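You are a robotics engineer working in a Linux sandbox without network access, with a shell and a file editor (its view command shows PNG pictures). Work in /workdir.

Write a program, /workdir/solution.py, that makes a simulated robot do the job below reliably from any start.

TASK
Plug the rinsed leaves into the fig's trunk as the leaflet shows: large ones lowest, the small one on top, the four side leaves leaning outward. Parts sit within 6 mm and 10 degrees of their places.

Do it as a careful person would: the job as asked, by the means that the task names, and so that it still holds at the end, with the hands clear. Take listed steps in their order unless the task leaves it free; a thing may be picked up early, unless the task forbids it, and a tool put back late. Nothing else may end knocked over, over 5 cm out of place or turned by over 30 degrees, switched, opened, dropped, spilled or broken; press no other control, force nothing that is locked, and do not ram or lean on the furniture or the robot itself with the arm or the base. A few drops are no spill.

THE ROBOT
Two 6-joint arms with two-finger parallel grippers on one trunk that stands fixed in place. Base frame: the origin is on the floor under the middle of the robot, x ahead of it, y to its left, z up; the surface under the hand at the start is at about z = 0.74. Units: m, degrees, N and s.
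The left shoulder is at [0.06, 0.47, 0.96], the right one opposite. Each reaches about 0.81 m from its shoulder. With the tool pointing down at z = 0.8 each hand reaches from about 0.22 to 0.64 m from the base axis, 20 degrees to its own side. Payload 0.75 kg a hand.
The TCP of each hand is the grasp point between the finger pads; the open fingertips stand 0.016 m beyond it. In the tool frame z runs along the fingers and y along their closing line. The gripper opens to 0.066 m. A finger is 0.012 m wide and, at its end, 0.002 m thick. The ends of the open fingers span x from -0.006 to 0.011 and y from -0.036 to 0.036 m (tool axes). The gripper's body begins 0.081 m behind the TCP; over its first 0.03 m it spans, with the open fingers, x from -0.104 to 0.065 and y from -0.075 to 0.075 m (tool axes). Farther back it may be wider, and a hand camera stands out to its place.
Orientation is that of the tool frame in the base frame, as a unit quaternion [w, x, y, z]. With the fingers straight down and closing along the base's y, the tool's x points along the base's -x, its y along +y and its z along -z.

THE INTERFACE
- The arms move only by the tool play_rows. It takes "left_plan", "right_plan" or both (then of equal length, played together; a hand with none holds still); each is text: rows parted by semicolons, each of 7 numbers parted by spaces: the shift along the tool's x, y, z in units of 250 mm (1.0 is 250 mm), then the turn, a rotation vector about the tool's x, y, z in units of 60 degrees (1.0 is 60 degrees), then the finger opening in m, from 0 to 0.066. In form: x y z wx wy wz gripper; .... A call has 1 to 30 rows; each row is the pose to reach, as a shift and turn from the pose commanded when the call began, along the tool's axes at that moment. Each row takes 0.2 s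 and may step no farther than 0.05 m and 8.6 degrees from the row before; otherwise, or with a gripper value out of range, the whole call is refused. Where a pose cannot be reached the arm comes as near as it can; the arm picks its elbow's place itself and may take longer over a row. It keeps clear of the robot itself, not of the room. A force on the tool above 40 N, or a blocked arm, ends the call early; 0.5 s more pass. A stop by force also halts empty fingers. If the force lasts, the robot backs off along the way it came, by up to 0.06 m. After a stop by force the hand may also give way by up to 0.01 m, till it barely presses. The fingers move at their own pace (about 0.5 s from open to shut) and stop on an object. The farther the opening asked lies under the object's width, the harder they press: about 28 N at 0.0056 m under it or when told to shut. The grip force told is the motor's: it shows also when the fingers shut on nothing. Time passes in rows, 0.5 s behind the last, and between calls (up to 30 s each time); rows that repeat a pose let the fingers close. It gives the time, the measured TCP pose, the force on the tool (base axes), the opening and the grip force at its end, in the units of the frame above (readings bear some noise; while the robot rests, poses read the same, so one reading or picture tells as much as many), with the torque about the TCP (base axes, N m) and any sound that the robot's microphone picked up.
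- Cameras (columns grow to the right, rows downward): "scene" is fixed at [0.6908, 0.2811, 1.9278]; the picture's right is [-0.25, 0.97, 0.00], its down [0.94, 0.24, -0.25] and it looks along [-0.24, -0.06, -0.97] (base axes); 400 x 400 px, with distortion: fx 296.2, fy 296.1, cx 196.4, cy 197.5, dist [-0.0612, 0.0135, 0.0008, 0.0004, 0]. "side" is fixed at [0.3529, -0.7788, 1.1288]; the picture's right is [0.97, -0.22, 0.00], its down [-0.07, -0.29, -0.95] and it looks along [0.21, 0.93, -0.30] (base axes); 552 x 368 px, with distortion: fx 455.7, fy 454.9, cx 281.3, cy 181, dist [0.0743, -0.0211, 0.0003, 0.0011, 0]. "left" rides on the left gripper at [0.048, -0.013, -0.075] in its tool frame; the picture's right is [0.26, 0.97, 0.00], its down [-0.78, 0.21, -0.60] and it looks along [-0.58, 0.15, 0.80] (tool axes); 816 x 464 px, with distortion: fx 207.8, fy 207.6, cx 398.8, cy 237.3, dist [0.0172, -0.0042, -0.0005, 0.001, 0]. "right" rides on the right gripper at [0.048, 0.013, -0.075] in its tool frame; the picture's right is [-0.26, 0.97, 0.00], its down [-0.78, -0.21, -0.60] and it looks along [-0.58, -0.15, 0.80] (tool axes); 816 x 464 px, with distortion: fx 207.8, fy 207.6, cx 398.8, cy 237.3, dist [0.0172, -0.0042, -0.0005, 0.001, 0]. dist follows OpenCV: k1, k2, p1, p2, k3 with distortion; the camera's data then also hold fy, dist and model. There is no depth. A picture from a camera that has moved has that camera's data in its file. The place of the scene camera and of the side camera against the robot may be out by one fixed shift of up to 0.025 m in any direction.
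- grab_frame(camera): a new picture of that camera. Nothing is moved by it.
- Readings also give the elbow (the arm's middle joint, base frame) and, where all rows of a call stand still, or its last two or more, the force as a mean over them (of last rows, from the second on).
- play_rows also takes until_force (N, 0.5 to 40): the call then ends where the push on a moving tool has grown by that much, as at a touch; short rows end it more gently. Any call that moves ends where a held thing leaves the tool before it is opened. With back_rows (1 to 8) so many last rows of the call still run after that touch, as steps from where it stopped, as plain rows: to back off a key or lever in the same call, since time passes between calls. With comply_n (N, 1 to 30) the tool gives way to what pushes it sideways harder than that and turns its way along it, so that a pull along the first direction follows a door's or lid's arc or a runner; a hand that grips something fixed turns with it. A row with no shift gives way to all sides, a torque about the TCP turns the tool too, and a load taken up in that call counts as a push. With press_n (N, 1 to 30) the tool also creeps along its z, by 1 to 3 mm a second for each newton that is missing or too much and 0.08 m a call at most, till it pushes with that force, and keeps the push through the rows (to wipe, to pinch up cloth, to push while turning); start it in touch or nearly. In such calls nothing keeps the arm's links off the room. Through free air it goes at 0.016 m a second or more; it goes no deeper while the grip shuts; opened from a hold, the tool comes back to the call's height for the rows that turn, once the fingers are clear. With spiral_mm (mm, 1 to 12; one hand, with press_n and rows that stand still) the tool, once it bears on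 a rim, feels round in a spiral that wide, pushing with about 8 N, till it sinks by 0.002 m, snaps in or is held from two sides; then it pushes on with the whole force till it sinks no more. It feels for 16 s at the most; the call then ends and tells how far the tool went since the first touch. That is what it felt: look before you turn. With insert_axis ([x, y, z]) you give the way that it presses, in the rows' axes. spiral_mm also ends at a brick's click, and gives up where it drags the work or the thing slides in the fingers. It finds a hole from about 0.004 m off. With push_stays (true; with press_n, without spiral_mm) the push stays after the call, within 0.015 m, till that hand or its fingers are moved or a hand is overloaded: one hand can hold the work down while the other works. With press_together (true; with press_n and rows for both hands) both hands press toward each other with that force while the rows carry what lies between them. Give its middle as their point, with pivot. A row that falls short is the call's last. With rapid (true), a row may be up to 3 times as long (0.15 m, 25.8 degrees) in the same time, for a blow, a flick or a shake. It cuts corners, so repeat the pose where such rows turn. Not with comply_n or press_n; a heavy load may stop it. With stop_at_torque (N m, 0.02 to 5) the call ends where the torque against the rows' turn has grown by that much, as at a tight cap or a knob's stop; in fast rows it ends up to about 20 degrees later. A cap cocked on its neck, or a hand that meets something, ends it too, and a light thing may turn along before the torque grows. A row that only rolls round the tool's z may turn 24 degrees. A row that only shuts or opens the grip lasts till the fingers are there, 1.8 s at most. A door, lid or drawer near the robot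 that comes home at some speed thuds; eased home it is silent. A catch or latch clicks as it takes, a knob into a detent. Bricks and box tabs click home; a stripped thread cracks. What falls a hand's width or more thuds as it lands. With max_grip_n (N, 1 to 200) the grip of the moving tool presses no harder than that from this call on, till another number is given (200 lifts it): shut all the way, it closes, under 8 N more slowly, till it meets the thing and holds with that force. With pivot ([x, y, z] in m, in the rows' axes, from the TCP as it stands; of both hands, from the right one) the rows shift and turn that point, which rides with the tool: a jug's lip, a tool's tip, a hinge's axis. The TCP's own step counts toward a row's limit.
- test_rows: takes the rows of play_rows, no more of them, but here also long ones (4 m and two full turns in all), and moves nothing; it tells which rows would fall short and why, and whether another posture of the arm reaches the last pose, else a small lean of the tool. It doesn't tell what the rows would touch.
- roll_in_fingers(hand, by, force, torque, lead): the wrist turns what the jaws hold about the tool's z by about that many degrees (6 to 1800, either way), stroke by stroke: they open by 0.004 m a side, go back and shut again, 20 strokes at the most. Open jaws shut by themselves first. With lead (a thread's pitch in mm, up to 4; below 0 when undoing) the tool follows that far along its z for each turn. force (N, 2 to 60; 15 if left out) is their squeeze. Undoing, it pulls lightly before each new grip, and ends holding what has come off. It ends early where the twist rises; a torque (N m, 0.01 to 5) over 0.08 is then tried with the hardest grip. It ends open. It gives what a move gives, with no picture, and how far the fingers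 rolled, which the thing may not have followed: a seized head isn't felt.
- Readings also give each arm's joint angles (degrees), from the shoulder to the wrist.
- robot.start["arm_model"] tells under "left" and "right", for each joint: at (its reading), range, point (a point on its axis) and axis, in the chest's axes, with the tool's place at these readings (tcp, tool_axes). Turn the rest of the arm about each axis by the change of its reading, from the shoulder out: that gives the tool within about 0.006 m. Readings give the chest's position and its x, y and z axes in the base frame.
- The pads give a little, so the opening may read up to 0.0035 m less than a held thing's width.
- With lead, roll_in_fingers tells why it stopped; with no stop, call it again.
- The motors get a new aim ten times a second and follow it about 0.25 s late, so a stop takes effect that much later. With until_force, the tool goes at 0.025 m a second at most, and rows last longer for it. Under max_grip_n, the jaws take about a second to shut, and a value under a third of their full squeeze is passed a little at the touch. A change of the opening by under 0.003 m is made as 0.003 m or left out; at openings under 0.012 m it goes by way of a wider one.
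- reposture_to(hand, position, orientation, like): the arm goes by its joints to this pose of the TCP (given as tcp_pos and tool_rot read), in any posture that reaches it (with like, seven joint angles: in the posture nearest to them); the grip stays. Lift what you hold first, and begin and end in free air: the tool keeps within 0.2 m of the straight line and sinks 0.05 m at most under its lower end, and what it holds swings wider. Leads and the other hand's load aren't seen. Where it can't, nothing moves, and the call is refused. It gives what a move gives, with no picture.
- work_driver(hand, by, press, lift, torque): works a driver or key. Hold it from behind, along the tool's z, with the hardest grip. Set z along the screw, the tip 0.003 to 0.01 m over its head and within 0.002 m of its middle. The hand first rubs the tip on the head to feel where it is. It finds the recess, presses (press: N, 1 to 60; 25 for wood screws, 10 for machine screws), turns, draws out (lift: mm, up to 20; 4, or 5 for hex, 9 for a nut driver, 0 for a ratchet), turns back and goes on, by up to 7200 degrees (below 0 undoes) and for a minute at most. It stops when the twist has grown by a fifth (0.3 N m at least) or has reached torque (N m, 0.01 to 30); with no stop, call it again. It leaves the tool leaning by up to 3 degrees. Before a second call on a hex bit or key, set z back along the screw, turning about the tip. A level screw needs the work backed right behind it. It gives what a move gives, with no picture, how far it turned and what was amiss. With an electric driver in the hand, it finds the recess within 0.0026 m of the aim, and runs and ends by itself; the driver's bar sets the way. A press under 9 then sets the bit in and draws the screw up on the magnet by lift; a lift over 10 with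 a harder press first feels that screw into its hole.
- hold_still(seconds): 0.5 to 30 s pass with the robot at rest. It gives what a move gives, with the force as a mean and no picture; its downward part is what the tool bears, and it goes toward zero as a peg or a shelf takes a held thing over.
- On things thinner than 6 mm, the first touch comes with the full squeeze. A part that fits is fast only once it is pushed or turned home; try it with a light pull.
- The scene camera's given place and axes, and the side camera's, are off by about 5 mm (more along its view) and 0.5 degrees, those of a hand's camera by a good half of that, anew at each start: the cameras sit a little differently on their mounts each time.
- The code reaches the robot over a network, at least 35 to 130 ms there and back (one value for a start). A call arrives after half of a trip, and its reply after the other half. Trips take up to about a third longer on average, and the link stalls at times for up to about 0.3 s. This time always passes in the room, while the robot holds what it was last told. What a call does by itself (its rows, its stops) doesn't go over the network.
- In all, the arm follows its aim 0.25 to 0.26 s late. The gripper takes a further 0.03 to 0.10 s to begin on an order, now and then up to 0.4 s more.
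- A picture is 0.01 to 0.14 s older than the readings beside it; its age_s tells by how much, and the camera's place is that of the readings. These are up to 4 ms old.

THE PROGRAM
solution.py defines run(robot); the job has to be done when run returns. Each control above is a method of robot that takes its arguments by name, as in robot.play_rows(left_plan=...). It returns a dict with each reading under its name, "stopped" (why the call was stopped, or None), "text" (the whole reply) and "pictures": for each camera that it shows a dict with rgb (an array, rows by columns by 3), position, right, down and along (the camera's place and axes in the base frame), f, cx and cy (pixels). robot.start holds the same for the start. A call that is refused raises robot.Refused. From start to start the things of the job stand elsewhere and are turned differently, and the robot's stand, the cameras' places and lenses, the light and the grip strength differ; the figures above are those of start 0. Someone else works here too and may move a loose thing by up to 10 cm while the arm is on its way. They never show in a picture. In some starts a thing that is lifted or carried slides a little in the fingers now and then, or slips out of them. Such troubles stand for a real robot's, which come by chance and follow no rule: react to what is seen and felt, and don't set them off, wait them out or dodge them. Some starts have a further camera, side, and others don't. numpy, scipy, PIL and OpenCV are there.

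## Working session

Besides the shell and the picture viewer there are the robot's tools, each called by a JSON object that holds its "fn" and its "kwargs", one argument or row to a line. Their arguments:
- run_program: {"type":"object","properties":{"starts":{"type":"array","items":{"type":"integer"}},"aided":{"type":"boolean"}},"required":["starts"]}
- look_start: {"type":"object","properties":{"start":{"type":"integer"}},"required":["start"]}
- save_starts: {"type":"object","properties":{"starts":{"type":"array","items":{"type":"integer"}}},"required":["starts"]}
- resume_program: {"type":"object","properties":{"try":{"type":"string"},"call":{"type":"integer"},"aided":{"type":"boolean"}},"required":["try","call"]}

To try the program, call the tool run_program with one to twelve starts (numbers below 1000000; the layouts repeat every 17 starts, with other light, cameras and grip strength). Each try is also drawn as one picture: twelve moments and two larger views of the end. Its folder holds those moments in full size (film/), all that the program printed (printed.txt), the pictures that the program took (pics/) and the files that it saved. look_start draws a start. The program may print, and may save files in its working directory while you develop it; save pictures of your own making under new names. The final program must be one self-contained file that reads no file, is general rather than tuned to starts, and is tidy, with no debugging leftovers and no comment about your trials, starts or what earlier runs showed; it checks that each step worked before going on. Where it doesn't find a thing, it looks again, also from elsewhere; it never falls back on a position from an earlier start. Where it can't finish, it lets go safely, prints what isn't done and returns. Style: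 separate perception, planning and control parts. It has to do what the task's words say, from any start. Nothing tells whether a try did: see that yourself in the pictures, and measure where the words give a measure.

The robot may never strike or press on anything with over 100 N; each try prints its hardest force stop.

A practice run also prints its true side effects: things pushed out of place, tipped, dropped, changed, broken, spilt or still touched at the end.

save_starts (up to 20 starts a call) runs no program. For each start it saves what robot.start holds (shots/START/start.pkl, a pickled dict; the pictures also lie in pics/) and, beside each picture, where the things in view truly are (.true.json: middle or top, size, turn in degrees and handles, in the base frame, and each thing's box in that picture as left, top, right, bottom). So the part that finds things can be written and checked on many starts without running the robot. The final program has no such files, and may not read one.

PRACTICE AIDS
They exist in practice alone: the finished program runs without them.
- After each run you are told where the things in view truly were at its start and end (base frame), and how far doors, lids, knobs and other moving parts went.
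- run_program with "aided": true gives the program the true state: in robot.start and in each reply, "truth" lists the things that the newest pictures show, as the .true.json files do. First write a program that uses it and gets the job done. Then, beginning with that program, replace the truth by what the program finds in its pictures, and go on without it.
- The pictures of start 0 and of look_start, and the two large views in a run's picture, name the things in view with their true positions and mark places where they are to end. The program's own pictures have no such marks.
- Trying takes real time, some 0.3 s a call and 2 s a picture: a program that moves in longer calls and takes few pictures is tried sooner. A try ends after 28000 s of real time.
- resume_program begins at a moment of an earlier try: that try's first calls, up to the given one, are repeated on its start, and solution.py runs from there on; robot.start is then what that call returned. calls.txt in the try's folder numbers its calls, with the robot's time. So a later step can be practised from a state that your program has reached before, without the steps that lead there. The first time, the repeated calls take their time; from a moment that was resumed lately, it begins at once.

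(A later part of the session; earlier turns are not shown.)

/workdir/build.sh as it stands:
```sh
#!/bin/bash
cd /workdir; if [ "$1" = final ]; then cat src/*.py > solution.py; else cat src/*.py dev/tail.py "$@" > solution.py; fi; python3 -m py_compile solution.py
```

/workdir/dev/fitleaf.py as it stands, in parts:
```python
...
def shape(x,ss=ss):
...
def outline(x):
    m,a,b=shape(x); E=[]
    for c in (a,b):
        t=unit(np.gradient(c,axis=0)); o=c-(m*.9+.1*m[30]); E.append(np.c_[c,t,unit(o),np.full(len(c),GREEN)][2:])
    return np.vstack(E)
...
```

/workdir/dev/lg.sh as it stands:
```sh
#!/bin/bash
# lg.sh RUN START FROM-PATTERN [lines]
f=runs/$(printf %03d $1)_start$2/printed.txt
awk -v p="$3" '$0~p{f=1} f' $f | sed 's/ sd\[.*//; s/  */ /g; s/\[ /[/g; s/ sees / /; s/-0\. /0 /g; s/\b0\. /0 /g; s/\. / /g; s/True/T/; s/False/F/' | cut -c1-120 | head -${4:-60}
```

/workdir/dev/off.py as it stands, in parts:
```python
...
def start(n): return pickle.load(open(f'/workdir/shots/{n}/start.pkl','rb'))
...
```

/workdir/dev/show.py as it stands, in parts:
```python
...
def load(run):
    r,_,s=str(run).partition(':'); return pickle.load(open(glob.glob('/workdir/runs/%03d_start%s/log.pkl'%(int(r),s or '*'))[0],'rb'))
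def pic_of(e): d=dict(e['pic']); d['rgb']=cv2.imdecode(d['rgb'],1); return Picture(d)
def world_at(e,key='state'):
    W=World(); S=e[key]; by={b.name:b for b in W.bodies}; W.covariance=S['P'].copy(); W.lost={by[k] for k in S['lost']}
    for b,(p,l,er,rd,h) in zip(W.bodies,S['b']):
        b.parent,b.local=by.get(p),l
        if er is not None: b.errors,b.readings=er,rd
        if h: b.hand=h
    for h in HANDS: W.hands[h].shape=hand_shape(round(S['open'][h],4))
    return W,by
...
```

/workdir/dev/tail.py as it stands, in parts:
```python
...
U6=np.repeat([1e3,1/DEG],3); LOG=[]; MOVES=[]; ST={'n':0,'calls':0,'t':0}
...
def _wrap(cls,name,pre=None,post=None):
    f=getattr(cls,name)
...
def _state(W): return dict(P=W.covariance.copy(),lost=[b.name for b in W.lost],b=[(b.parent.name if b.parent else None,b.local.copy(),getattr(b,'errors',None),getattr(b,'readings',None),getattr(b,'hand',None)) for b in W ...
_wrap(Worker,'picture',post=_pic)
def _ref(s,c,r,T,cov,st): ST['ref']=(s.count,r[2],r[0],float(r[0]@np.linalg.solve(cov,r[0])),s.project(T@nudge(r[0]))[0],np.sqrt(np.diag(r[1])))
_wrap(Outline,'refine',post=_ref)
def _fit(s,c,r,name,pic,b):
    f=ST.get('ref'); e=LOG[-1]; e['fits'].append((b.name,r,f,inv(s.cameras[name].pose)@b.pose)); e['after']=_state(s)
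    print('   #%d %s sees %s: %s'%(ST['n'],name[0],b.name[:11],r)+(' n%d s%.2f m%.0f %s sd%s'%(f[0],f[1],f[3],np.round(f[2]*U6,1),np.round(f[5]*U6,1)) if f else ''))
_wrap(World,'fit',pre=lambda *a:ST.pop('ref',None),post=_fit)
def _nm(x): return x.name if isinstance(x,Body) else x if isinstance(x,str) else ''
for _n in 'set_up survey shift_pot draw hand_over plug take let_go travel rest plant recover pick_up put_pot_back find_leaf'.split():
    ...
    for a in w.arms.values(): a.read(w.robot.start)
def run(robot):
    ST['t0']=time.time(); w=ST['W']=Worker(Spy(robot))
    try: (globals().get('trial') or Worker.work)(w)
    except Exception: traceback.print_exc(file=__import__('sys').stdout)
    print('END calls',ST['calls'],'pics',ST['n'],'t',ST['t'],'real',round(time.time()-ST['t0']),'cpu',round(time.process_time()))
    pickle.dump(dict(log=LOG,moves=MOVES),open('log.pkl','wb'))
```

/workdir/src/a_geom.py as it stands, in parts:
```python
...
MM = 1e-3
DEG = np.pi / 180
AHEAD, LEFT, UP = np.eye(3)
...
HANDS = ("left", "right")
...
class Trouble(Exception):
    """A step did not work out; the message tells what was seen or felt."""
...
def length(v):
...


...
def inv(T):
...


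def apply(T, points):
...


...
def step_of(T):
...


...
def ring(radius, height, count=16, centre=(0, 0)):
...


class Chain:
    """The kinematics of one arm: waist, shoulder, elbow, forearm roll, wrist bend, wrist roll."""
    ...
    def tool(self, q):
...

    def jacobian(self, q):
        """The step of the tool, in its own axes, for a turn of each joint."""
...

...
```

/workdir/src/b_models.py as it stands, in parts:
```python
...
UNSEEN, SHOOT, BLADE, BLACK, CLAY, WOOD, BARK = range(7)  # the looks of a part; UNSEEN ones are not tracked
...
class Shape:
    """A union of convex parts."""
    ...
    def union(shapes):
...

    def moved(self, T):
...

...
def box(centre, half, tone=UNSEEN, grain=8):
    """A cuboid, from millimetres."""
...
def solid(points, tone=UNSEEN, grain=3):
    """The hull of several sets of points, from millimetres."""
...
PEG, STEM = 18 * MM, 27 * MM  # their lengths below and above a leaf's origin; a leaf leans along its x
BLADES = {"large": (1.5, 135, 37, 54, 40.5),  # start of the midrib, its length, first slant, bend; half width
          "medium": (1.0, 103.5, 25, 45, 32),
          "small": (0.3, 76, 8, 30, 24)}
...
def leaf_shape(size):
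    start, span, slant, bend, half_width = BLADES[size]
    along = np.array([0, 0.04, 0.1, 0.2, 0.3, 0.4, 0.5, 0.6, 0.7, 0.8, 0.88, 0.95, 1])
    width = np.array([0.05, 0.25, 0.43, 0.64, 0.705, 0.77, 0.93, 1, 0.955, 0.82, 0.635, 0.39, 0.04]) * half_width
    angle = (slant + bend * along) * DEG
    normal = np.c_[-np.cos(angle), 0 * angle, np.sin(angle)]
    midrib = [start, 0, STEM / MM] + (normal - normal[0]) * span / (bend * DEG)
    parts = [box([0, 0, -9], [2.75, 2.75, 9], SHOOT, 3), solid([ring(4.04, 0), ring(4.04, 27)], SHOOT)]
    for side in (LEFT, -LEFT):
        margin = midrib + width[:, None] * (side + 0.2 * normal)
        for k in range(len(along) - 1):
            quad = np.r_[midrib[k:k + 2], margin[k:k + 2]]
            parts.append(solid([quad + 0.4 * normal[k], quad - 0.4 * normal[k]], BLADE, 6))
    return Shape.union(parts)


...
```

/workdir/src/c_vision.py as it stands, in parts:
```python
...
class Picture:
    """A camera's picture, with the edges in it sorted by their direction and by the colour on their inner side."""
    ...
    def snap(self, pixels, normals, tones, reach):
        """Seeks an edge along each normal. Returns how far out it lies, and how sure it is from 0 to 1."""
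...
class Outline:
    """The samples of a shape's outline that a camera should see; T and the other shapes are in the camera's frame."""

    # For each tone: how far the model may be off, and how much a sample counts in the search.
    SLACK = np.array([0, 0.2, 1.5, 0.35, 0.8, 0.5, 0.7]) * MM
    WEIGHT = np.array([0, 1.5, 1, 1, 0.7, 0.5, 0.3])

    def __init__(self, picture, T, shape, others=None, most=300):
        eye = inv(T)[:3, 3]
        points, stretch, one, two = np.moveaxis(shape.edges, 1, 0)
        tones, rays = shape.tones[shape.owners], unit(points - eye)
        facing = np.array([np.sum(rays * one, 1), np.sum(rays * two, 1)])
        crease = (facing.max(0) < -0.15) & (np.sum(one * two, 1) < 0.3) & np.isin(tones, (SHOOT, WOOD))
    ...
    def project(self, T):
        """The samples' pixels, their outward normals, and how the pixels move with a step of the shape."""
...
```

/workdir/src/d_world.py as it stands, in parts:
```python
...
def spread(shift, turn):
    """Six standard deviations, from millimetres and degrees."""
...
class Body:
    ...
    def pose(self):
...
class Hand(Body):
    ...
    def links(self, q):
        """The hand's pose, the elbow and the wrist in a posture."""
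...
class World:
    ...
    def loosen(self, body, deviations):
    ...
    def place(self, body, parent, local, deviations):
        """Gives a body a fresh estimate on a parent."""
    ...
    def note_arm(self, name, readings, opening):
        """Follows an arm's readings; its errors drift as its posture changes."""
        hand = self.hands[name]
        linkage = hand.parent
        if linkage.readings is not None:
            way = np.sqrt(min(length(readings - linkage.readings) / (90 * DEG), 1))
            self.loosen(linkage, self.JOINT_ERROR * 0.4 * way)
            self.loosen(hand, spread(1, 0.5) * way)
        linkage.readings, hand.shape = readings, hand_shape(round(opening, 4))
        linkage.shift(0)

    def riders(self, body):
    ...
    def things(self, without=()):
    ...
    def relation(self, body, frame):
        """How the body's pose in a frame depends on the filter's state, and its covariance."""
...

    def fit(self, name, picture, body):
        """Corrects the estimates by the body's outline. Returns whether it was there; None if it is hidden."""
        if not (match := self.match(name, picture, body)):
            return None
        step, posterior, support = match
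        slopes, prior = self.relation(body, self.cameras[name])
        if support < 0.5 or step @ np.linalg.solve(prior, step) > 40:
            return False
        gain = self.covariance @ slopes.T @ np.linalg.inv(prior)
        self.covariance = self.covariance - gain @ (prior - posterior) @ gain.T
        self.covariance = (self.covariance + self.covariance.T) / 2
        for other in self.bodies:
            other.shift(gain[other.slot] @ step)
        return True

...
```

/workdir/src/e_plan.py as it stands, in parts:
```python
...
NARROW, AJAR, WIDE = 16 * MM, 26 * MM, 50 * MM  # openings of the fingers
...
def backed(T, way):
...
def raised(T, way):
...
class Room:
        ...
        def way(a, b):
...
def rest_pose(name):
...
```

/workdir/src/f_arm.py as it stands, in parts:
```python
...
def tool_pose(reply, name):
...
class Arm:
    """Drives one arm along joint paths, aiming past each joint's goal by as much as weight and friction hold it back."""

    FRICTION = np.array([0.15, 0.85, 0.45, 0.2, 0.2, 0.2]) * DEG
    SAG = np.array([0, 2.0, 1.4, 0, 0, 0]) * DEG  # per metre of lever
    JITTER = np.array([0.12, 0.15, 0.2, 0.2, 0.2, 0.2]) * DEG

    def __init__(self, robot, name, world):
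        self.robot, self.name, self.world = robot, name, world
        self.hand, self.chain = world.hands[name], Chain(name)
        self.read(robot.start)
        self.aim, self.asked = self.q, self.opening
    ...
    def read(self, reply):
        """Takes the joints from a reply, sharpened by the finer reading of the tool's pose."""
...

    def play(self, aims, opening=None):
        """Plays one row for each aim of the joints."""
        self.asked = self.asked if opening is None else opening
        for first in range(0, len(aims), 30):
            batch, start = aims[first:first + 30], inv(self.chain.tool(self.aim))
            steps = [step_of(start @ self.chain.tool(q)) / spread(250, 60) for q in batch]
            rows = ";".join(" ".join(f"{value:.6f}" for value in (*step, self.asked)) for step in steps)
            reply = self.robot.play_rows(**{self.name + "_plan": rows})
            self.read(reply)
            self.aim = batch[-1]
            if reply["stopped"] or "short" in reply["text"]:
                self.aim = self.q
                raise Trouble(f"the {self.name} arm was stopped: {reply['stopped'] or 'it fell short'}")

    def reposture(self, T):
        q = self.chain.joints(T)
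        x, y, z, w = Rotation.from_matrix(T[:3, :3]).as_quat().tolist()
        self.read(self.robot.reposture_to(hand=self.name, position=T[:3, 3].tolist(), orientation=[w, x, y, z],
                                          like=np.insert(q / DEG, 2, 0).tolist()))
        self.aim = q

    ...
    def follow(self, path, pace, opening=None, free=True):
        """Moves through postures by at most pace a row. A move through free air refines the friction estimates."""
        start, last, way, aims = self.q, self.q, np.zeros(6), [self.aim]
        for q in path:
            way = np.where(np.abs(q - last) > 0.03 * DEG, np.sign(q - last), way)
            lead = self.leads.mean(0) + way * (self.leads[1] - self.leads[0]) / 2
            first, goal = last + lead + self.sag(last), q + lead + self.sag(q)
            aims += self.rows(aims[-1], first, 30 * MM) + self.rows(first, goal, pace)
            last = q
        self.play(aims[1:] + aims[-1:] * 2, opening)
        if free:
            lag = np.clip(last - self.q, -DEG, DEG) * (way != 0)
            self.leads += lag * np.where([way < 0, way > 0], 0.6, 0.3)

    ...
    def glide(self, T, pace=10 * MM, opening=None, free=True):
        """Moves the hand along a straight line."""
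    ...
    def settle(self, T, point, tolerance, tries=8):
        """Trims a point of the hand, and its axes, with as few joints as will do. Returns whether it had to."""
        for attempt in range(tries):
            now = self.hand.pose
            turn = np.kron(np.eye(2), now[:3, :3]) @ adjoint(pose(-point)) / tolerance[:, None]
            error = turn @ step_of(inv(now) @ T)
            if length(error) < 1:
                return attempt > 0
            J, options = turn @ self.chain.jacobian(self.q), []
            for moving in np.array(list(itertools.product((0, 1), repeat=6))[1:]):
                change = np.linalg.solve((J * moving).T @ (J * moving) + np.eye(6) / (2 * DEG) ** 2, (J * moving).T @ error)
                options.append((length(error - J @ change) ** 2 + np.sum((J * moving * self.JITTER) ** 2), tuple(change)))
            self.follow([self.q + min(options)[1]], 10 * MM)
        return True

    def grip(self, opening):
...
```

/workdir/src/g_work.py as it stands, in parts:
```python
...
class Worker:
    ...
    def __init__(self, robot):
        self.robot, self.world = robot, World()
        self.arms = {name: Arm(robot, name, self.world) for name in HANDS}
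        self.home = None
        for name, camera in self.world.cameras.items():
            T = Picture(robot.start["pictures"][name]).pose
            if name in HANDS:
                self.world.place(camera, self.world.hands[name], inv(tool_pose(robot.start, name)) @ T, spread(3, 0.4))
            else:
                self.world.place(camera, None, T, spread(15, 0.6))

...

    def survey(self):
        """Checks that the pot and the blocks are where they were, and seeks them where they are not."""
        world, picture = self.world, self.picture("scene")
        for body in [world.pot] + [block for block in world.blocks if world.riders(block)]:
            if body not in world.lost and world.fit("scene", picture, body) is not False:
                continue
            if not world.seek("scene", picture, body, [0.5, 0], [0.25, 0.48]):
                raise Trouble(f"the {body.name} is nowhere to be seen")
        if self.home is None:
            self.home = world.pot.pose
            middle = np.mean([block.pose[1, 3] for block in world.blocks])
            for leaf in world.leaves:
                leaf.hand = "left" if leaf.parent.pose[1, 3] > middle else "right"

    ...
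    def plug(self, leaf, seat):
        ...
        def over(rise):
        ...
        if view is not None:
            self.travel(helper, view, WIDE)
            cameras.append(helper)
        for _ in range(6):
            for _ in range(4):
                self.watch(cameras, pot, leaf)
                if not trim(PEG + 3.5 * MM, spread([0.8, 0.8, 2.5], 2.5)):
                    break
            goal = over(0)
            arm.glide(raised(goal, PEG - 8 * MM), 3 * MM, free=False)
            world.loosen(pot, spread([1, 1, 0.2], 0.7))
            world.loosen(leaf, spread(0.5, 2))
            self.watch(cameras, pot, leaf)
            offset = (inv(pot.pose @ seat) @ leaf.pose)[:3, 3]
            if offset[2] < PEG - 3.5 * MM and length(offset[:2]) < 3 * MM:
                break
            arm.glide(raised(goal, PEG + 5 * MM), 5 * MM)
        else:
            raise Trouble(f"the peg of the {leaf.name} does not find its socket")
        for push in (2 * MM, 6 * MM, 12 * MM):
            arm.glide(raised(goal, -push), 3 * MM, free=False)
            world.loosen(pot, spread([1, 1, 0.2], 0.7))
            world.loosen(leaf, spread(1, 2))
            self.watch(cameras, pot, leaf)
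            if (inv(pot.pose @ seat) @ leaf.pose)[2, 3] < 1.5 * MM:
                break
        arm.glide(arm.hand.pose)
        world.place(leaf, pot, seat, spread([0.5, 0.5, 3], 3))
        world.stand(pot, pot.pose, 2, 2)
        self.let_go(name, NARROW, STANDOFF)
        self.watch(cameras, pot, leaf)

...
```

```bash
cd /workdir; cat > tmp/t6.py <<'E'
exec(open('/workdir/dev/show.py').read())
for run in sys.argv[1:]:
  M=load(run)['moves']
  for h in HANDS:
    ch=Chain(h); R=[]
    for name,q0,path,q1,aim,free in M:
        if name!=h or not free: continue
        T,axes,pts=ch.links(q1); lev=np.cross(axes,backed(T,.1)[:3,3]-pts)[:,2]
        prev=path[-2] if len(path)>1 else q0
        R.append((path[-1]-prev,q1-prev,aim-q1,q1-path[-1],lev))
    R=np.array(R); out=[]
    for j in range(6):
        want,got,lag,res,lev=R[:,:,j].T; k=abs(want)>1.0*DEG; s=(abs(want)>.03*DEG)&(abs(want)<=1*DEG); z=abs(want)<=.03*DEG
        A=np.c_[np.sign(want),lev,np.ones(len(lev))][k][:,[0,1] if j in(1,2,3,4) else [0]]; c=np.linalg.lstsq(A,lag[k]/DEG,rcond=None)[0]
        out.append('j%d f%.2f s%.1f r%.2f|%.2f %.2f %.2f'%(j,c[0],c[1] if len(c)>1 else 0,np.std(lag[k]/DEG-A@c),*[np.sqrt(np.mean(res[m]**2))/DEG if m.any() else 0 for m in(k,s,z)]))
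    print(run,h[0],' '.join(out))
E
python3 tmp/t6.py 21:2 21:3 21:5; grep -h settle runs/021_start*/printed.txt | sed 's/.*x\([0-9]\).*/\1/' | sort | uniq -c
```

```text
21:2 l j0 f0.08 s0.0 r0.16|0.18 0.14 0.04 j1 f0.74 s2.2 r0.23|0.28 0.18 0.03 j2 f0.45 s1.6 r0.24|0.26 0.28 0.08 j3 f0.14 s4.1 r0.24|0.32 0.27 0.20 j4 f0.18 s1.8 r0.21|0.26 0.25 0.08 j5 f0.17 s0.0 r0.28|0.31 0.31 0.18
21:2 r j0 f0.10 s0.0 r0.16|0.20 0.18 0.03 j1 f0.71 s2.2 r0.24|0.28 0.20 0.03 j2 f0.36 s1.8 r0.21|0.27 0.12 0.05 j3 f0.08 s5.0 r0.32|0.44 0.42 0.19 j4 f0.17 s1.1 r0.22|0.28 0.24 0.14 j5 f0.15 s0.0 r0.39|0.46 0.31 0.21
21:3 l j0 f0.11 s0.0 r0.12|0.15 0.10 0.05 j1 f0.76 s2.3 r0.16|0.16 0.07 0.02 j2 f0.46 s1.6 r0.13|0.13 0.10 0.07 j3 f0.16 s4.1 r0.24|0.32 0.22 0.09 j4 f0.22 s1.2 r0.15|0.20 0.25 0.04 j5 f0.28 s0.0 r0.30|0.30 0.27 0.12
21:3 r j0 f0.12 s0.0 r0.08|0.09 0.22 0.05 j1 f0.69 s2.2 r0.22|0.26 0.19 0.03 j2 f0.39 s1.5 r0.07|0.10 0.10 0.04 j3 f0.14 s3.6 r0.26|0.27 0.34 0.18 j4 f0.17 s1.0 r0.22|0.23 0.23 0.07 j5 f0.30 s0.0 r0.22|0.31 0.24 0.20
21:5 l j0 f0.07 s0.0 r0.10|0.12 0.19 0.03 j1 f0.89 s2.3 r0.19|0.22 0.11 0.04 j2 f0.26 s1.9 r0.25|0.32 0.16 0.07 j3 f0.23 s5.1 r0.27|0.44 0.21 0.18 j4 f0.17 s1.7 r0.17|0.19 0.23 0.01 j5 f0.26 s0.0 r0.15|0.27 0.25 0.10
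21:5 r j0 f0.16 s0.0 r0.10|0.11 0.09 0.05 j1 f0.69 s2.1 r0.23|0.27 0.15 0.03 j2 f0.35 s1.5 r0.17|0.19 0.17 0.04 j3 f0.15 s6.4 r0.22|0.37 0.27 0.14 j4 f0.15 s2.5 r0.17|0.20 0.25 0.13 j5 f0.09 s0.0 r0.21|0.26 0.23 0.12
     34 1
     10 2
      3 3
      2 4
      1 5
     24 8
```

```bash
cd /workdir; grep -E "sees (small|medium|large)" runs/021_start2/printed.txt | awk '{print $1,$2,$4,$8,$9}' | awk '{n=substr($4,2)+0; if(n>120) printf "%s%s%s:%s/%s ",$1,$2,substr($3,1,1),$4,$5}'; python3 dev/show.py 21:2 19,26,117,124,165,188 1.55 150
```

```text
#20rl:n137/s0.98 #22rl:n142/s0.92 #24rl:n144/s0.92 #26rl:n140/s0.88 #28rl:n143/s0.91 #29ll:n141/s0.68 #30rl:n144/s0.45 #30rl:n126/s0.87 #32rl:n140/s0.87 #58rl:n181/s0.76 #65ll:n136/s0.98 #67ll:n154/s0.94 #69ll:n163/s0.94 #71ll:n155/s0.93 #73ll:n154/s0.79 #74rl:n142/s0.93 #75ll:n147/s0.86 #94ll:n124/s0.91 #96ll:n162/s0.91 #98ll:n161/s0.92 #192ls:n124/s0.72 #193ls:n131/s0.76 #194ls:n126/s0.70 #198ls:n123/s0.68 #200ls:n127/s0.77 
```

View /workdir/tmp/a.png

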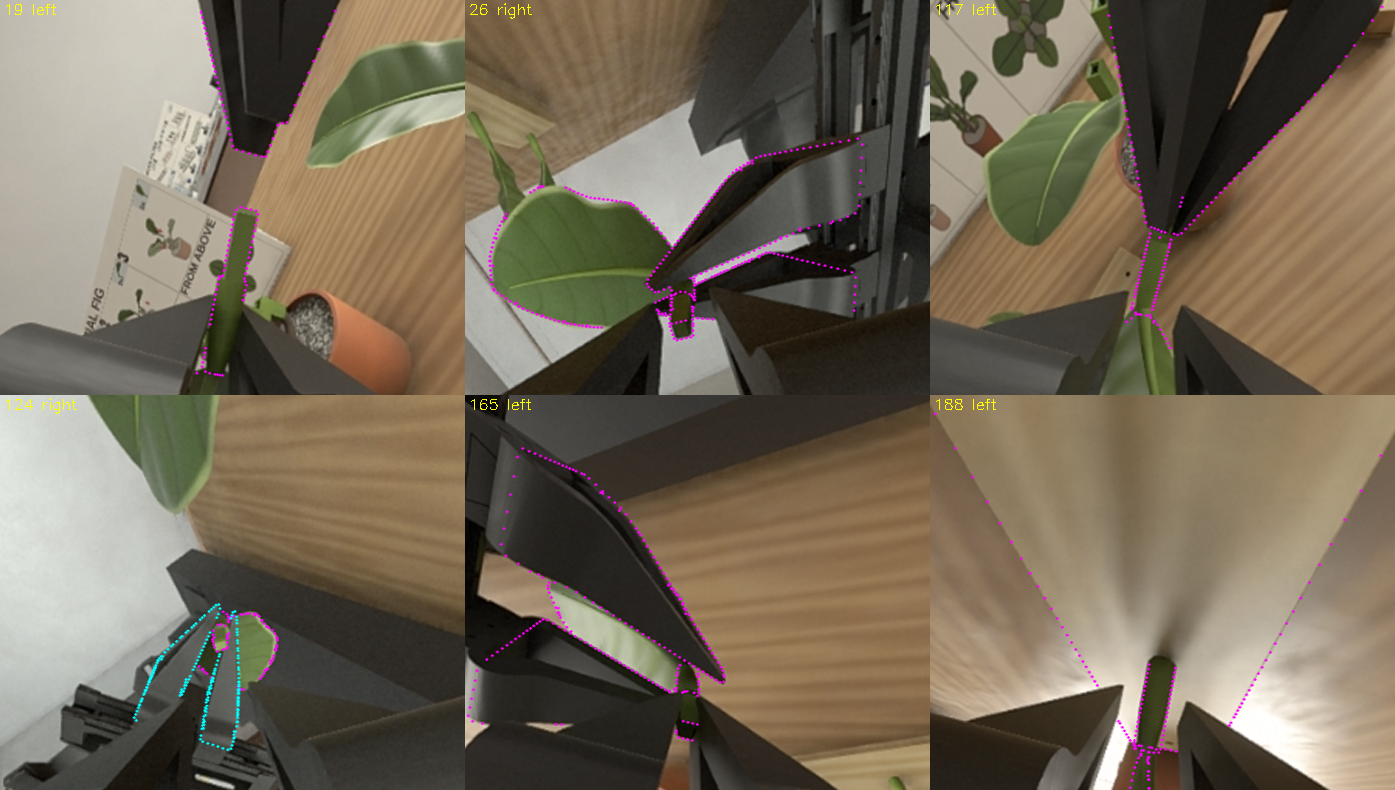

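```bash
cd /workdir; cat > tmp/t7.py <<'E'
exec(open('/workdir/dev/show.py').read())
S={};B={}
for run in sys.argv[1:]:
  for e in load(run)['log']:
    if e['name']=='scene' or 'after' not in e: continue
    good=[f for f in e['fits'] if f[1] and f[2][1]>.7 and ('leaf' in f[0] or 'block' in f[0])]
    if not good: continue
    W,by=world_at(e,'after'); p=pic_of(e); cam=W.cameras[e['name']]
    for f in good:
      b=by[f[0]]
      for l in ([b] if b in W.leaves else W.riders(b)):
        T=inv(cam.pose)@l.pose
        if T[2,3]>.2 and l.size!='small' or T[2,3]>.25: continue
        o=Outline(p,T,l.shape,Shape.union([x.shape.moved(inv(cam.pose)@x.pose) for x in W.things([l])]))
        if o.count<15: continue
        px,n,sl=o.project(T); off,sure=p.snap(px,n,o.tones,4); mm=off*length(apply(T,o.points))/p.focal[0]*1e3
        gain=np.einsum('ni,nij,nj->n',n,sl[:,:,:3],o.outward); mm=off/gain*1e3
        for P,t,m,s,ou,tg in zip(o.points*1e3,o.tones,mm,sure,o.outward,o.tangents):
            if s<.6: continue
            if t==SHOOT and abs(tg[2])>.9: S.setdefault((l.size,int(P[2]//3)),[]).append(m)
            if t==BLADE: B.setdefault(l.size,[]).append((*P,*ou,m))
for size in BLADES:
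    print(size,[(k[1]*3+1.5,round(float(np.median(v)),2)) for k,v in sorted(S.items()) if k[0]==size and len(v)>10])
    b=np.array(B[size]); r=length(b[:,:3]-[0,0,27]); start,span,slant,bend,hw=BLADES[size]
    for lo in np.arange(0,span,span/6):
        k=(r>=lo)&(r<lo+span/6)
        if k.sum()<20: continue
        A=np.c_[b[k,3],b[k,4]*np.sign(b[k,1]),b[k,5]]; w=np.ones(k.sum())
        for _ in range(8): c=np.linalg.solve(A.T@(A*w[:,None])+np.eye(3),A.T@(w*b[k,6])); w=1/(1+(b[k,6]-A@c)**2)
        print('   ',int(lo),k.sum(),np.round(c,1),'mad %.2f'%np.median(abs(b[k,6]-A@c)),end='')
    print()
E
python3 tmp/t7.py 21:2 21:5 21:3
```

```text
large [(-16.5, -0.07), (-13.5, -0.01), (-10.5, -0.01), (-7.5, -0.02), (-4.5, -0.04), (-1.5, -0.04), (1.5, 0.07), (4.5, 0.23), (7.5, 0.17), (10.5, 0.15), (13.5, 0.11), (16.5, 0.01), (19.5, -0.26), (22.5, -0.55), (25.5, -0.8)]
    0 1628 [-1.  -0.9 -0.9] mad 0.36    22 1557 [-0.2 -0.2  0.4] mad 0.44    45 1540 [-0.  -0.5  0.1] mad 0.60    67 2577 [0.9 0.4 0.3] mad 0.52    90 3130 [-0.8  0.  -0.3] mad 0.57    112 2945 [ 0.1 -0.2 -0.2] mad 0.45
medium [(-16.5, -0.02), (-13.5, 0.01), (-10.5, 0.0), (-7.5, -0.0), (-4.5, -0.01), (-1.5, 0.02), (1.5, 0.16), (4.5, 0.18), (7.5, 0.13), (10.5, 0.15), (13.5, 0.09), (16.5, -0.09), (19.5, -0.36), (22.5, -0.67), (25.5, -0.91)]
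    0 804 [-0.4 -0.7 -1.1] mad 0.42    17 656 [-0.2 -0.1  0. ] mad 0.51    34 538 [-0.1 -0.5 -0.6] mad 0.61    51 398 [ 0.2 -0.1  1. ] mad 0.58    69 822 [0.  0.1 0. ] mad 0.53    86 1147 [ 0.3 -0.4 -0.4] mad 0.34
small [(-16.5, -0.14), (-13.5, -0.01), (-10.5, 0.02), (-7.5, -0.04), (-4.5, -0.04), (-1.5, 0.02), (1.5, 0.16), (4.5, 0.23), (7.5, 0.21), (10.5, 0.12), (13.5, 0.06), (16.5, -0.02), (19.5, -0.21), (22.5, -0.51), (25.5, -0.84)]
    0 266 [ 0.5 -1.  -1.1] mad 0.76    12 236 [ 0.1 -0.3 -0.8] mad 0.70    25 131 [ 0.1  0.  -0.5] mad 0.63    38 91 [-0.1  0.5  0.1] mad 0.42    50 116 [-0.2  0.5  0.1] mad 0.58    63 25 [ 0.  -0.3  0.4] mad 0.71
```

```bash
cd /workdir; python3 - <<'E'
def sub(p,a,b):
    s=open(p).read(); assert a in s,(p,a); open(p,'w').write(s.replace(a,b))
def cut(p,a,b,new):
    s=open(p).read(); i=s.index(a); j=s.index(b,i) if b else len(s); open(p,'w').write(s[:i]+new+s[j:])
sub('src/b_models.py','''    parts = [box([0, 0, -9], [2.75, 2.75, 9], SHOOT, 3), solid([ring(4.04, 0), ring(4.04, 27)], SHOOT)]''',
'''    parts = [box([0, 0, -9], [2.75, 2.75, 9], SHOOT, 3), solid([ring(4.22, 0), ring(4.17, 15), ring(3.05, 27)], SHOOT)]''')
sub('src/c_vision.py','[0, 0.2, 1.5, 0.35','[0, 0.2, 1.2, 0.35')
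p='src/d_world.py'
sub(p,'''self.JOINT_ERROR * 0.4 * way)
            self.loosen(hand, spread(1, 0.5) * way)''','''self.JOINT_ERROR * 0.5 * way)
            self.loosen(hand, spread(2, 0.8) * way)''')
cut(p,'    def fit(self','        gain = self.cov','''    def doubt(self, name, body):
        """Allows for a body having slid or been nudged, and for the camera's arm having given way."""
        if body in self.leaves:
            self.loosen(body, spread([0.5, 0.5, 5], 4) if body.parent is self.pot else spread(4, 10))
        elif not body.parent:
            self.loosen(body, spread([6, 6, 0.3], [0.3, 0.3, 4]))
        if name in HANDS:
            self.loosen(self.hands[name], spread(2, 1))

    def fit(self, name, picture, body):
        """Corrects the estimates by the body's outline. Returns whether it was there; None if it is hidden."""
        if not (match := self.match(name, picture, body)):
            return None
        if match[2] < 0.85:
            covariance = self.covariance.copy()
            self.doubt(name, body)
            wider = self.match(name, picture, body)
            if wider and wider[2] > max(match[2] + 0.12, 0.6):
                match = wider
            else:
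                self.covariance = covariance
        step, posterior, support = match
        slopes, prior = self.relation(body, self.cameras[name])
        if support < 0.5 or step @ np.linalg.solve(prior, step) > 40:
            return False
''')
p='src/f_arm.py'
cut(p,'    FRICTION =','    def play(','''    FRICTION = np.array([0.11, 0.74, 0.38, 0.15, 0.18, 0.2]) * DEG
    SAG = np.array([0, 2.2, 1.65, 4.6, 1.5, 0]) * DEG  # per metre of lever
    JITTER = np.array([0.15, 0.17, 0.17, 0.27, 0.23, 0.27]) * DEG

    def __init__(self, robot, name, world, arms):
        self.robot, self.name, self.world, self.arms = robot, name, world, arms
        self.hand, self.chain = world.hands[name], Chain(name)
        self.read(robot.start)
        self.aim, self.asked = self.q, self.opening
        self.leads = np.array([-self.FRICTION, self.FRICTION])

    def read(self, reply):
        self.q, self.opening = np.delete(reply[self.name + "_joint angles"], 2) * DEG, reply[self.name + "_width"]
        self.sharpen(tool_pose(reply, self.name), 0.04 * DEG)

    def sharpen(self, T, doubt):
        """Corrects the joints' readings, which are off by about doubt, by a reading of the tool's pose."""
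        weight = 1 / spread(0.1, 0.06)
        J, rest = self.chain.jacobian(self.q) * weight[:, None], step_of(inv(self.chain.tool(self.q)) @ T)
        self.q = self.q + np.linalg.solve(J.T @ J + np.eye(6) / doubt ** 2, J.T @ (rest * weight))
        self.world.note_arm(self.name, self.q, self.opening)

    def call(self, control, **arguments):
        """Calls one of the robot's controls, and reads both arms from its reply."""
        try:
            reply = getattr(self.robot, control)(**arguments)
        except self.robot.Refused as refusal:
            raise Trouble(f"the {self.name} arm refused a move: {refusal}") from None
        for arm in self.arms.values():
            arm.read(reply)
        return reply

''')
sub(p,'''            reply = self.robot.play_rows(**{self.name + "_plan": rows})
            self.read(reply)
''','''            reply = self.call("play_rows", **{self.name + "_plan": rows})
''')
sub(p,'''        self.read(self.robot.reposture_to(hand=self.name, position=T[:3, 3].tolist(), orientation=[w, x, y, z],
                                          like=np.insert(q / DEG, 2, 0).tolist()))
''','''        self.call("reposture_to", hand=self.name, position=T[:3, 3].tolist(), orientation=[w, x, y, z],
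                  like=np.insert(q / DEG, 2, 0).tolist())
''')
sub(p,'''            lag = np.clip(last - self.q, -DEG, DEG) * (way != 0)
            self.leads += lag * np.where([way < 0, way > 0], 0.6, 0.3)''','''            lag = np.clip(last - self.q, -0.6 * DEG, 0.6 * DEG) * (way != 0)
            self.leads += lag * np.where([way < 0, way > 0], 0.5, 0.3)''')
sub(p,'''                change = np.linalg.solve((J * moving).T @ (J * moving) + np.eye(6) / (2 * DEG) ** 2, (J * moving).T @ error)
                options.append((length(error - J @ change) ** 2 + np.sum((J * moving * self.JITTER) ** 2), tuple(change)))
''','''                change = np.linalg.solve((J * moving).T @ (J * moving) + np.eye(6) / (8 * DEG) ** 2, (J * moving).T @ error)
                rest = length(error - J @ change)
                options.append((max(rest, 0.8), rest ** 2 + np.sum((J * moving * self.JITTER) ** 2), tuple(change)))
''')
sub(p,"min(options)[1]]","min(options)[2]]")
p='src/g_work.py'
cut(p,'        self.arms = {name','    def survey','''        self.arms, self.mounts, self.home = {}, {}, None
        for name, camera in self.world.cameras.items():
            T = Picture(robot.start["pictures"][name]).pose
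            if name in HANDS:
                self.arms[name] = Arm(robot, name, self.world, self.arms)
                self.mounts[name] = inv(tool_pose(robot.start, name)) @ T
                self.world.place(camera, self.world.hands[name], self.mounts[name], spread(3, 0.4))
            else:
                self.world.place(camera, None, T, spread(15, 0.6))

    # ---------------------------------------------------------------- looking

    def picture(self, name):
        picture = Picture(self.robot.grab_frame(camera=name)["pictures"][name])
        if name in HANDS:
            self.arms[name].sharpen(picture.pose @ inv(self.mounts[name]), 0.2 * DEG)
            for body in (self.world.hands[name], *self.world.riders(self.world.hands[name])):
                self.world.loosen(body, spread(0.2, 0.15))
        return picture

    def look(self, name, *bodies):
        """Corrects the estimates of the bodies by a new picture. Returns those that it showed."""
        picture = self.picture(name)
        return [body for body in bodies if self.world.fit(name, picture, body)]

    def watch(self, names, *bodies):
        """Looks at the bodies with these cameras; each must show in one of them."""
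        hands, seen = self.world.hands, []
        for name in names:
            others = [hands[other] for other in names if other != name and self.world.pot not in bodies]
            seen += self.look(name, *bodies, *others)
        for body in bodies:
            if body not in seen:
                raise Trouble(f"the {body.name} is not where it was expected")

    def set_up(self):
        """Finds out from its own fingers how each camera sits, and brings the hands out of the way."""
        for name, arm in self.arms.items():
            for opening in (WIDE, NARROW):
                arm.grip(opening)
                self.look(name, arm.hand)
            arm.reposture(rest_pose(name))

''')
cut(p,'''            goal = over(0)
            arm.glide(raised(goal, PEG - 8''','        arm.glide(arm.hand.pose)','''            goal = over(0)
            arm.glide(raised(goal, PEG - 9 * MM), 3 * MM, free=False)
            world.loosen(pot, spread([1, 1, 0.1], 0.4))
            world.loosen(leaf, spread(0.4, 1.5))
            self.watch(cameras, pot, leaf)
            tip = apply(inv(pot.pose @ seat) @ leaf.pose, -UP * PEG)
            if tip[2] < -1.5 * MM and length(tip[:2]) < 2.5 * MM:
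                break
            arm.glide(raised(goal, PEG + 6 * MM), 5 * MM, free=False)
        else:
            raise Trouble(f"the peg of the {leaf.name} does not find its socket")
        for push in (3, 8, 14, 22):
            arm.glide(raised(goal, -push * MM), 3 * MM, free=False)
            if arm.hand.pose[2, 3] < over(1.2 * MM)[2, 3]:
                break
''')
sub(p,"world.place(leaf, pot, seat, spread([0.5, 0.5, 3], 3))","world.place(leaf, pot, seat, spread([0.4, 0.4, 3], 3))")
p='dev/tail.py'
sub(p,"def _ref(s,c,r,T,cov,st): ST['ref']=(","def _ref(s,c,r,T,cov,st): ST['ref']=ST.get('ref',[])+[(")
sub(p,"np.sqrt(np.diag(r[1])))\n","np.sqrt(np.diag(r[1])))]\n")
cut(p,"def _fit(","_wrap(World,'fit'","""def _fit(s,c,r,name,pic,b):
    fs=ST.get('ref'); f=fs and fs[0]; w=bool(fs) and len(fs)>1 and fs[1][1]>max(f[1]+.12,.6); f=fs[1] if w else f
    e=LOG[-1]; e['fits'].append((b.name,r,f,inv(s.cameras[name].pose)@b.pose)); e['after']=_state(s)
    print('   #%d %s sees %s: %s'%(ST['n'],name[0],b.name[:11],r)+(' n%d s%.2f%s m%.0f %s'%(f[0],f[1],' WIDE(%.2f)'%fs[0][1] if w else '',f[3],np.round(f[2]*U6,1)) if f else ''))
""")
sub(p,"except Exception: traceback.print_exc(file=__import__('sys').stdout)","""except Trouble as e: print('TROUBLE',e,[f.name for f in traceback.extract_tb(e.__traceback__) if f.name!='g'])
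    except Exception: traceback.print_exc(file=__import__('sys').stdout)""")
sub(p,"def run(robot):","""import builtins
_OUT=open('trace.txt','w'); _SUM=[]
def print(*a,**k):
    t=' '.join(map(str,a)); _OUT.write(t+'\\n'); _OUT.flush()
    if not t.startswith((' ','[')): builtins.print(t[:300])
def run(robot):""")
sub('dev/lg.sh','printed.txt','trace.txt')
E
./build.sh
```

```text
(no output)
```

{"fn": "run_program", "kwargs": {
  "starts": [0,1,3,4,5,6,7,8],
  "aided": true
}}

```text
start 0: the program ran to its end; ended at 781 s after 533 calls; force stops 0; side effects: none; picture: runs/022_start0/film.png
truly, at the start (base frame, m): potted fig trunk middle [0.593, -0.051, 0.829], turned -85.0 degrees; medium fig leaf middle [0.523, 0.287, 0.8], turned 10.0 degrees; small fig leaf middle [0.518, 0.18, 0.801], turned 10.0 degrees; large fig leaf middle [0.579, 0.084, 0.795], turned 10.0 degrees; large fig leaf middle [0.521, -0.213, 0.795], turned 1.0 degrees; medium fig leaf middle [0.501, -0.318, 0.8], turned 1.0 degrees; drying block middle [0.463, -0.266, 0.751], turned -89.0 degrees
truly, at the end (base frame, m): potted fig trunk middle [0.435, -0.061, 0.829], turned -56.0 degrees; medium fig leaf middle [0.489, -0.024, 0.923], turned 34.0 degrees; small fig leaf middle [0.447, -0.054, 0.957], turned 37.0 degrees; large fig leaf middle [0.384, 0.009, 0.891], turned 124.0 degrees; large fig leaf middle [0.485, -0.132, 0.891], turned -56.0 degrees; medium fig leaf middle [0.381, -0.099, 0.923], turned -146.0 degrees; drying block middle [0.463, -0.265, 0.751], turned -89.0 degrees; drying block middle [0.503, 0.18, 0.751], turned -80.0 degrees
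END calls 533 pics 224 t 780.9 real 752 cpu 94

start 1: the program ran to its end; ended at 698 s after 466 calls; force stops 0; side effects: none; picture: runs/022_start1/film.png
truly, at the start (base frame, m): potted fig trunk middle [0.585, -0.07, 0.829], turned -76.0 degrees; medium fig leaf middle [0.498, 0.267, 0.8], turned 18.0 degrees; small fig leaf middle [0.508, 0.16, 0.801], turned 18.0 degrees; large fig leaf middle [0.582, 0.073, 0.795], turned 18.0 degrees; large fig leaf middle [0.479, -0.225, 0.795], turned 20.0 degrees; medium fig leaf middle [0.494, -0.331, 0.8], turned 20.0 degrees; drying block middle [0.494, 0.156, 0.751], turned -72.0 degrees; drying block middle [0.442, -0.294, 0.751], turned -70.0 degrees
truly, at the end (base frame, m): potted fig trunk middle [0.449, -0.094, 0.829], turned -50.0 degrees; medium fig leaf middle [0.499, -0.051, 0.923], turned 40.0 degrees; small fig leaf middle [0.459, -0.085, 0.957], turned 41.0 degrees; large fig leaf middle [0.394, -0.027, 0.891], turned 130.0 degrees; large fig leaf middle [0.504, -0.16, 0.891], turned -50.0 degrees; medium fig leaf middle [0.398, -0.136, 0.923], turned -140.0 degrees; drying block middle [0.443, -0.295, 0.751], turned -71.0 degrees; drying block middle [0.493, 0.157, 0.751], turned -73.0 degrees
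END calls 466 pics 207 t 697.9 real 671 cpu 95

start 3: the program ran to its end; ended at 731 s after 503 calls; force stops 0; side effects: none; picture: runs/022_start3/film.png
truly, at the start (base frame, m): potted fig trunk middle [0.611, -0.035, 0.829], turned -116.0 degrees; medium fig leaf middle [0.594, 0.341, 0.8], turned -31.0 degrees; small fig leaf middle [0.52, 0.262, 0.801], turned -31.0 degrees; large fig leaf middle [0.503, 0.15, 0.795], turned -31.0 degrees; large fig leaf middle [0.571, -0.225, 0.795], turned 24.0 degrees; medium fig leaf middle [0.596, -0.329, 0.8], turned 24.0 degrees; drying block middle [0.508, 0.27, 0.751], turned -121.0 degrees; drying block middle [0.54, -0.297, 0.751], turned -66.0 degrees
truly, at the end (base frame, m): potted fig trunk middle [0.48, -0.058, 0.829], turned -115.0 degrees; medium fig leaf middle [0.421, -0.031, 0.923], turned 155.0 degrees; small fig leaf middle [0.467, -0.052, 0.957], turned 154.0 degrees; large fig leaf middle [0.516, 0.021, 0.891], turned 65.0 degrees; large fig leaf middle [0.443, -0.136, 0.891], turned -115.0 degrees; medium fig leaf middle [0.54, -0.086, 0.923], turned -25.0 degrees; drying block middle [0.508, 0.271, 0.751], turned -121.0 degrees; drying block middle [0.54, -0.298, 0.751], turned -66.0 degrees
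END calls 503 pics 226 t 731.3 real 698 cpu 93

start 4: the program ran to its end; ended at 221 s after 147 calls; force stops 0; side effects: fig large b is still touched; picture: runs/022_start4/film.png
truly, at the start (base frame, m): potted fig trunk middle [0.605, -0.067, 0.829], turned -124.0 degrees; medium fig leaf middle [0.534, 0.294, 0.8], turned -10.0 degrees; small fig leaf middle [0.494, 0.194, 0.801], turned -10.0 degrees; large fig leaf middle [0.52, 0.083, 0.795], turned -10.0 degrees; large fig leaf middle [0.564, -0.269, 0.795], turned -28.0 degrees; medium fig leaf middle [0.496, -0.352, 0.8], turned -28.0 degrees; drying block middle [0.48, 0.196, 0.751], turned -100.0 degrees; drying block middle [0.488, -0.288, 0.751], turned -118.0 degrees
truly, at the end (base frame, m): potted fig trunk middle [0.479, -0.012, 0.829], turned -124.0 degrees; medium fig leaf middle [0.532, 0.304, 0.8], turned -10.0 degrees; small fig leaf middle [0.492, 0.206, 0.801], turned -10.0 degrees; large fig leaf middle [0.528, 0.059, 0.891], turned 56.0 degrees; large fig leaf middle [0.564, -0.268, 0.828], turned -28.0 degrees; medium fig leaf middle [0.497, -0.351, 0.8], turned -28.0 degrees; drying block middle [0.489, -0.287, 0.751], turned -118.0 degrees; drying block middle [0.478, 0.206, 0.751], turned -100.0 degrees; leaflet middle [0.866, 0.052, 0.873], turned -77.0 degrees
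TROUBLE the large leaf of the short block is not where it was expected ['run', 'work', 'plant', 'draw', 'watch']
END calls 147 pics 61 t 221.2 real 222 cpu 31

start 5: the program ran to its end; ended at 265 s after 205 calls; force stops 0; side effects: fig large a is still touched; picture: runs/022_start5/film.png
truly, at the start (base frame, m): potted fig trunk middle [0.622, -0.096, 0.829], turned -90.0 degrees; medium fig leaf middle [0.449, 0.302, 0.8], turned 16.0 degrees; small fig leaf middle [0.456, 0.195, 0.801], turned 16.0 degrees; large fig leaf middle [0.527, 0.106, 0.795], turned 16.0 degrees; large fig leaf middle [0.495, -0.252, 0.795], turned -1.0 degrees; medium fig leaf middle [0.472, -0.357, 0.8], turned -1.0 degrees; drying block middle [0.436, -0.304, 0.751], turned -91.0 degrees; drying block middle [0.442, 0.191, 0.751], turned -74.0 degrees
truly, at the end (base frame, m): potted fig trunk middle [0.476, -0.086, 0.829], turned -114.0 degrees; medium fig leaf middle [0.449, 0.302, 0.8], turned 16.0 degrees; small fig leaf middle [0.456, 0.195, 0.801], turned 16.0 degrees; large fig leaf middle [0.511, -0.009, 0.918], turned 66.0 degrees; large fig leaf middle [0.495, -0.252, 0.795], turned -1.0 degrees; medium fig leaf middle [0.472, -0.357, 0.8], turned -1.0 degrees; drying block middle [0.436, -0.304, 0.751], turned -91.0 degrees; drying block middle [0.442, 0.191, 0.751], turned -74.0 degrees; leaflet middle [0.819, -0.055, 0.873], turned -83.0 degrees
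TROUBLE the peg of the large leaf of the long block does not find its socket ['run', 'work', 'plant', 'plug']
END calls 205 pics 96 t 264.8 real 290 cpu 40

start 6: the program ran to its end; ended at 752 s after 487 calls; force stops 0; side effects: none; picture: runs/022_start6/film.png
truly, at the start (base frame, m): potted fig trunk middle [0.582, -0.028, 0.829], turned -66.0 degrees; medium fig leaf middle [0.513, 0.351, 0.8], turned 18.0 degrees; small fig leaf middle [0.524, 0.244, 0.801], turned 18.0 degrees; large fig leaf middle [0.598, 0.158, 0.795], turned 18.0 degrees; large fig leaf middle [0.546, -0.189, 0.795], turned -27.0 degrees; medium fig leaf middle [0.479, -0.273, 0.8], turned -27.0 degrees; drying block middle [0.47, -0.209, 0.751], turned -117.0 degrees; drying block middle [0.51, 0.24, 0.751], turned -72.0 degrees
truly, at the end (base frame, m): potted fig trunk middle [0.543, 0.006, 0.829], turned -42.0 degrees; medium fig leaf middle [0.586, 0.056, 0.923], turned 48.0 degrees; small fig leaf middle [0.553, 0.017, 0.957], turned 49.0 degrees; large fig leaf middle [0.478, 0.064, 0.891], turned 138.0 degrees; large fig leaf middle [0.607, -0.052, 0.891], turned -42.0 degrees; medium fig leaf middle [0.499, -0.042, 0.923], turned -132.0 degrees; drying block middle [0.469, -0.21, 0.751], turned -117.0 degrees; drying block middle [0.51, 0.242, 0.751], turned -72.0 degrees
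END calls 487 pics 209 t 751.9 real 695 cpu 99

start 7: the program ran to its end; ended at 833 s after 544 calls; force stops 0; side effects: fig small is still touched; picture: runs/022_start7/film.png
truly, at the start (base frame, m): potted fig trunk middle [0.606, -0.098, 0.829], turned -114.0 degrees; medium fig leaf middle [0.52, 0.344, 0.8], turned 21.0 degrees; small fig leaf middle [0.536, 0.238, 0.801], turned 21.0 degrees; large fig leaf middle [0.615, 0.156, 0.795], turned 21.0 degrees; large fig leaf middle [0.58, -0.29, 0.795], turned -31.0 degrees; medium fig leaf middle [0.509, -0.37, 0.8], turned -31.0 degrees; drying block middle [0.503, -0.305, 0.751], turned -121.0 degrees
truly, at the end (base frame, m): potted fig trunk middle [0.471, -0.009, 0.829], turned -124.0 degrees; medium fig leaf middle [0.417, 0.028, 0.923], turned 146.0 degrees; small fig leaf middle [0.311, -0.015, 0.952], turned 83.0 degrees; large fig leaf middle [0.519, 0.063, 0.891], turned 56.0 degrees; large fig leaf middle [0.421, -0.079, 0.891], turned -124.0 degrees; medium fig leaf middle [0.526, -0.046, 0.923], turned -34.0 degrees; drying block middle [0.501, -0.307, 0.751], turned -121.0 degrees; drying block middle [0.52, 0.235, 0.751], turned -69.0 degrees
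TROUBLE the left arm was stopped: it fell short ['run', 'work', 'plant', 'hand_over', 'take', 'travel', 'follow', 'play']
END calls 544 pics 221 t 832.6 real 765 cpu 103

start 8: the program ran to its end; ended at 630 s after 430 calls; force stops 0; side effects: none; picture: runs/022_start8/film.png
truly, at the start (base frame, m): potted fig trunk middle [0.62, -0.049, 0.829], turned -123.0 degrees; medium fig leaf middle [0.431, 0.319, 0.8], turned 5.0 degrees; small fig leaf middle [0.417, 0.212, 0.801], turned 5.0 degrees; large fig leaf middle [0.471, 0.112, 0.795], turned 5.0 degrees; large fig leaf middle [0.545, -0.227, 0.795], turned -26.0 degrees; medium fig leaf middle [0.48, -0.312, 0.8], turned -26.0 degrees; drying block middle [0.403, 0.211, 0.751], turned -85.0 degrees; drying block middle [0.47, -0.248, 0.751], turned -116.0 degrees
truly, at the end (base frame, m): potted fig trunk middle [0.525, 0.02, 0.829], turned -150.0 degrees; medium fig leaf middle [0.491, 0.077, 0.923], turned 120.0 degrees; small fig leaf middle [0.417, 0.214, 0.801], turned 5.0 degrees; large fig leaf middle [0.599, 0.064, 0.891], turned 30.0 degrees; large fig leaf middle [0.45, -0.022, 0.891], turned -150.0 degrees; medium fig leaf middle [0.558, -0.036, 0.923], turned -60.0 degrees; drying block middle [0.403, 0.212, 0.751], turned -85.0 degrees; drying block middle [0.468, -0.25, 0.751], turned -116.0 degrees; leaflet middle [0.873, -0.09, 0.873], turned -80.0 degrees
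TROUBLE the long block is not where it was expected ['run', 'work', 'plant', 'draw', 'take', 'watch']
END calls 430 pics 187 t 629.7 real 585 cpu 75
```

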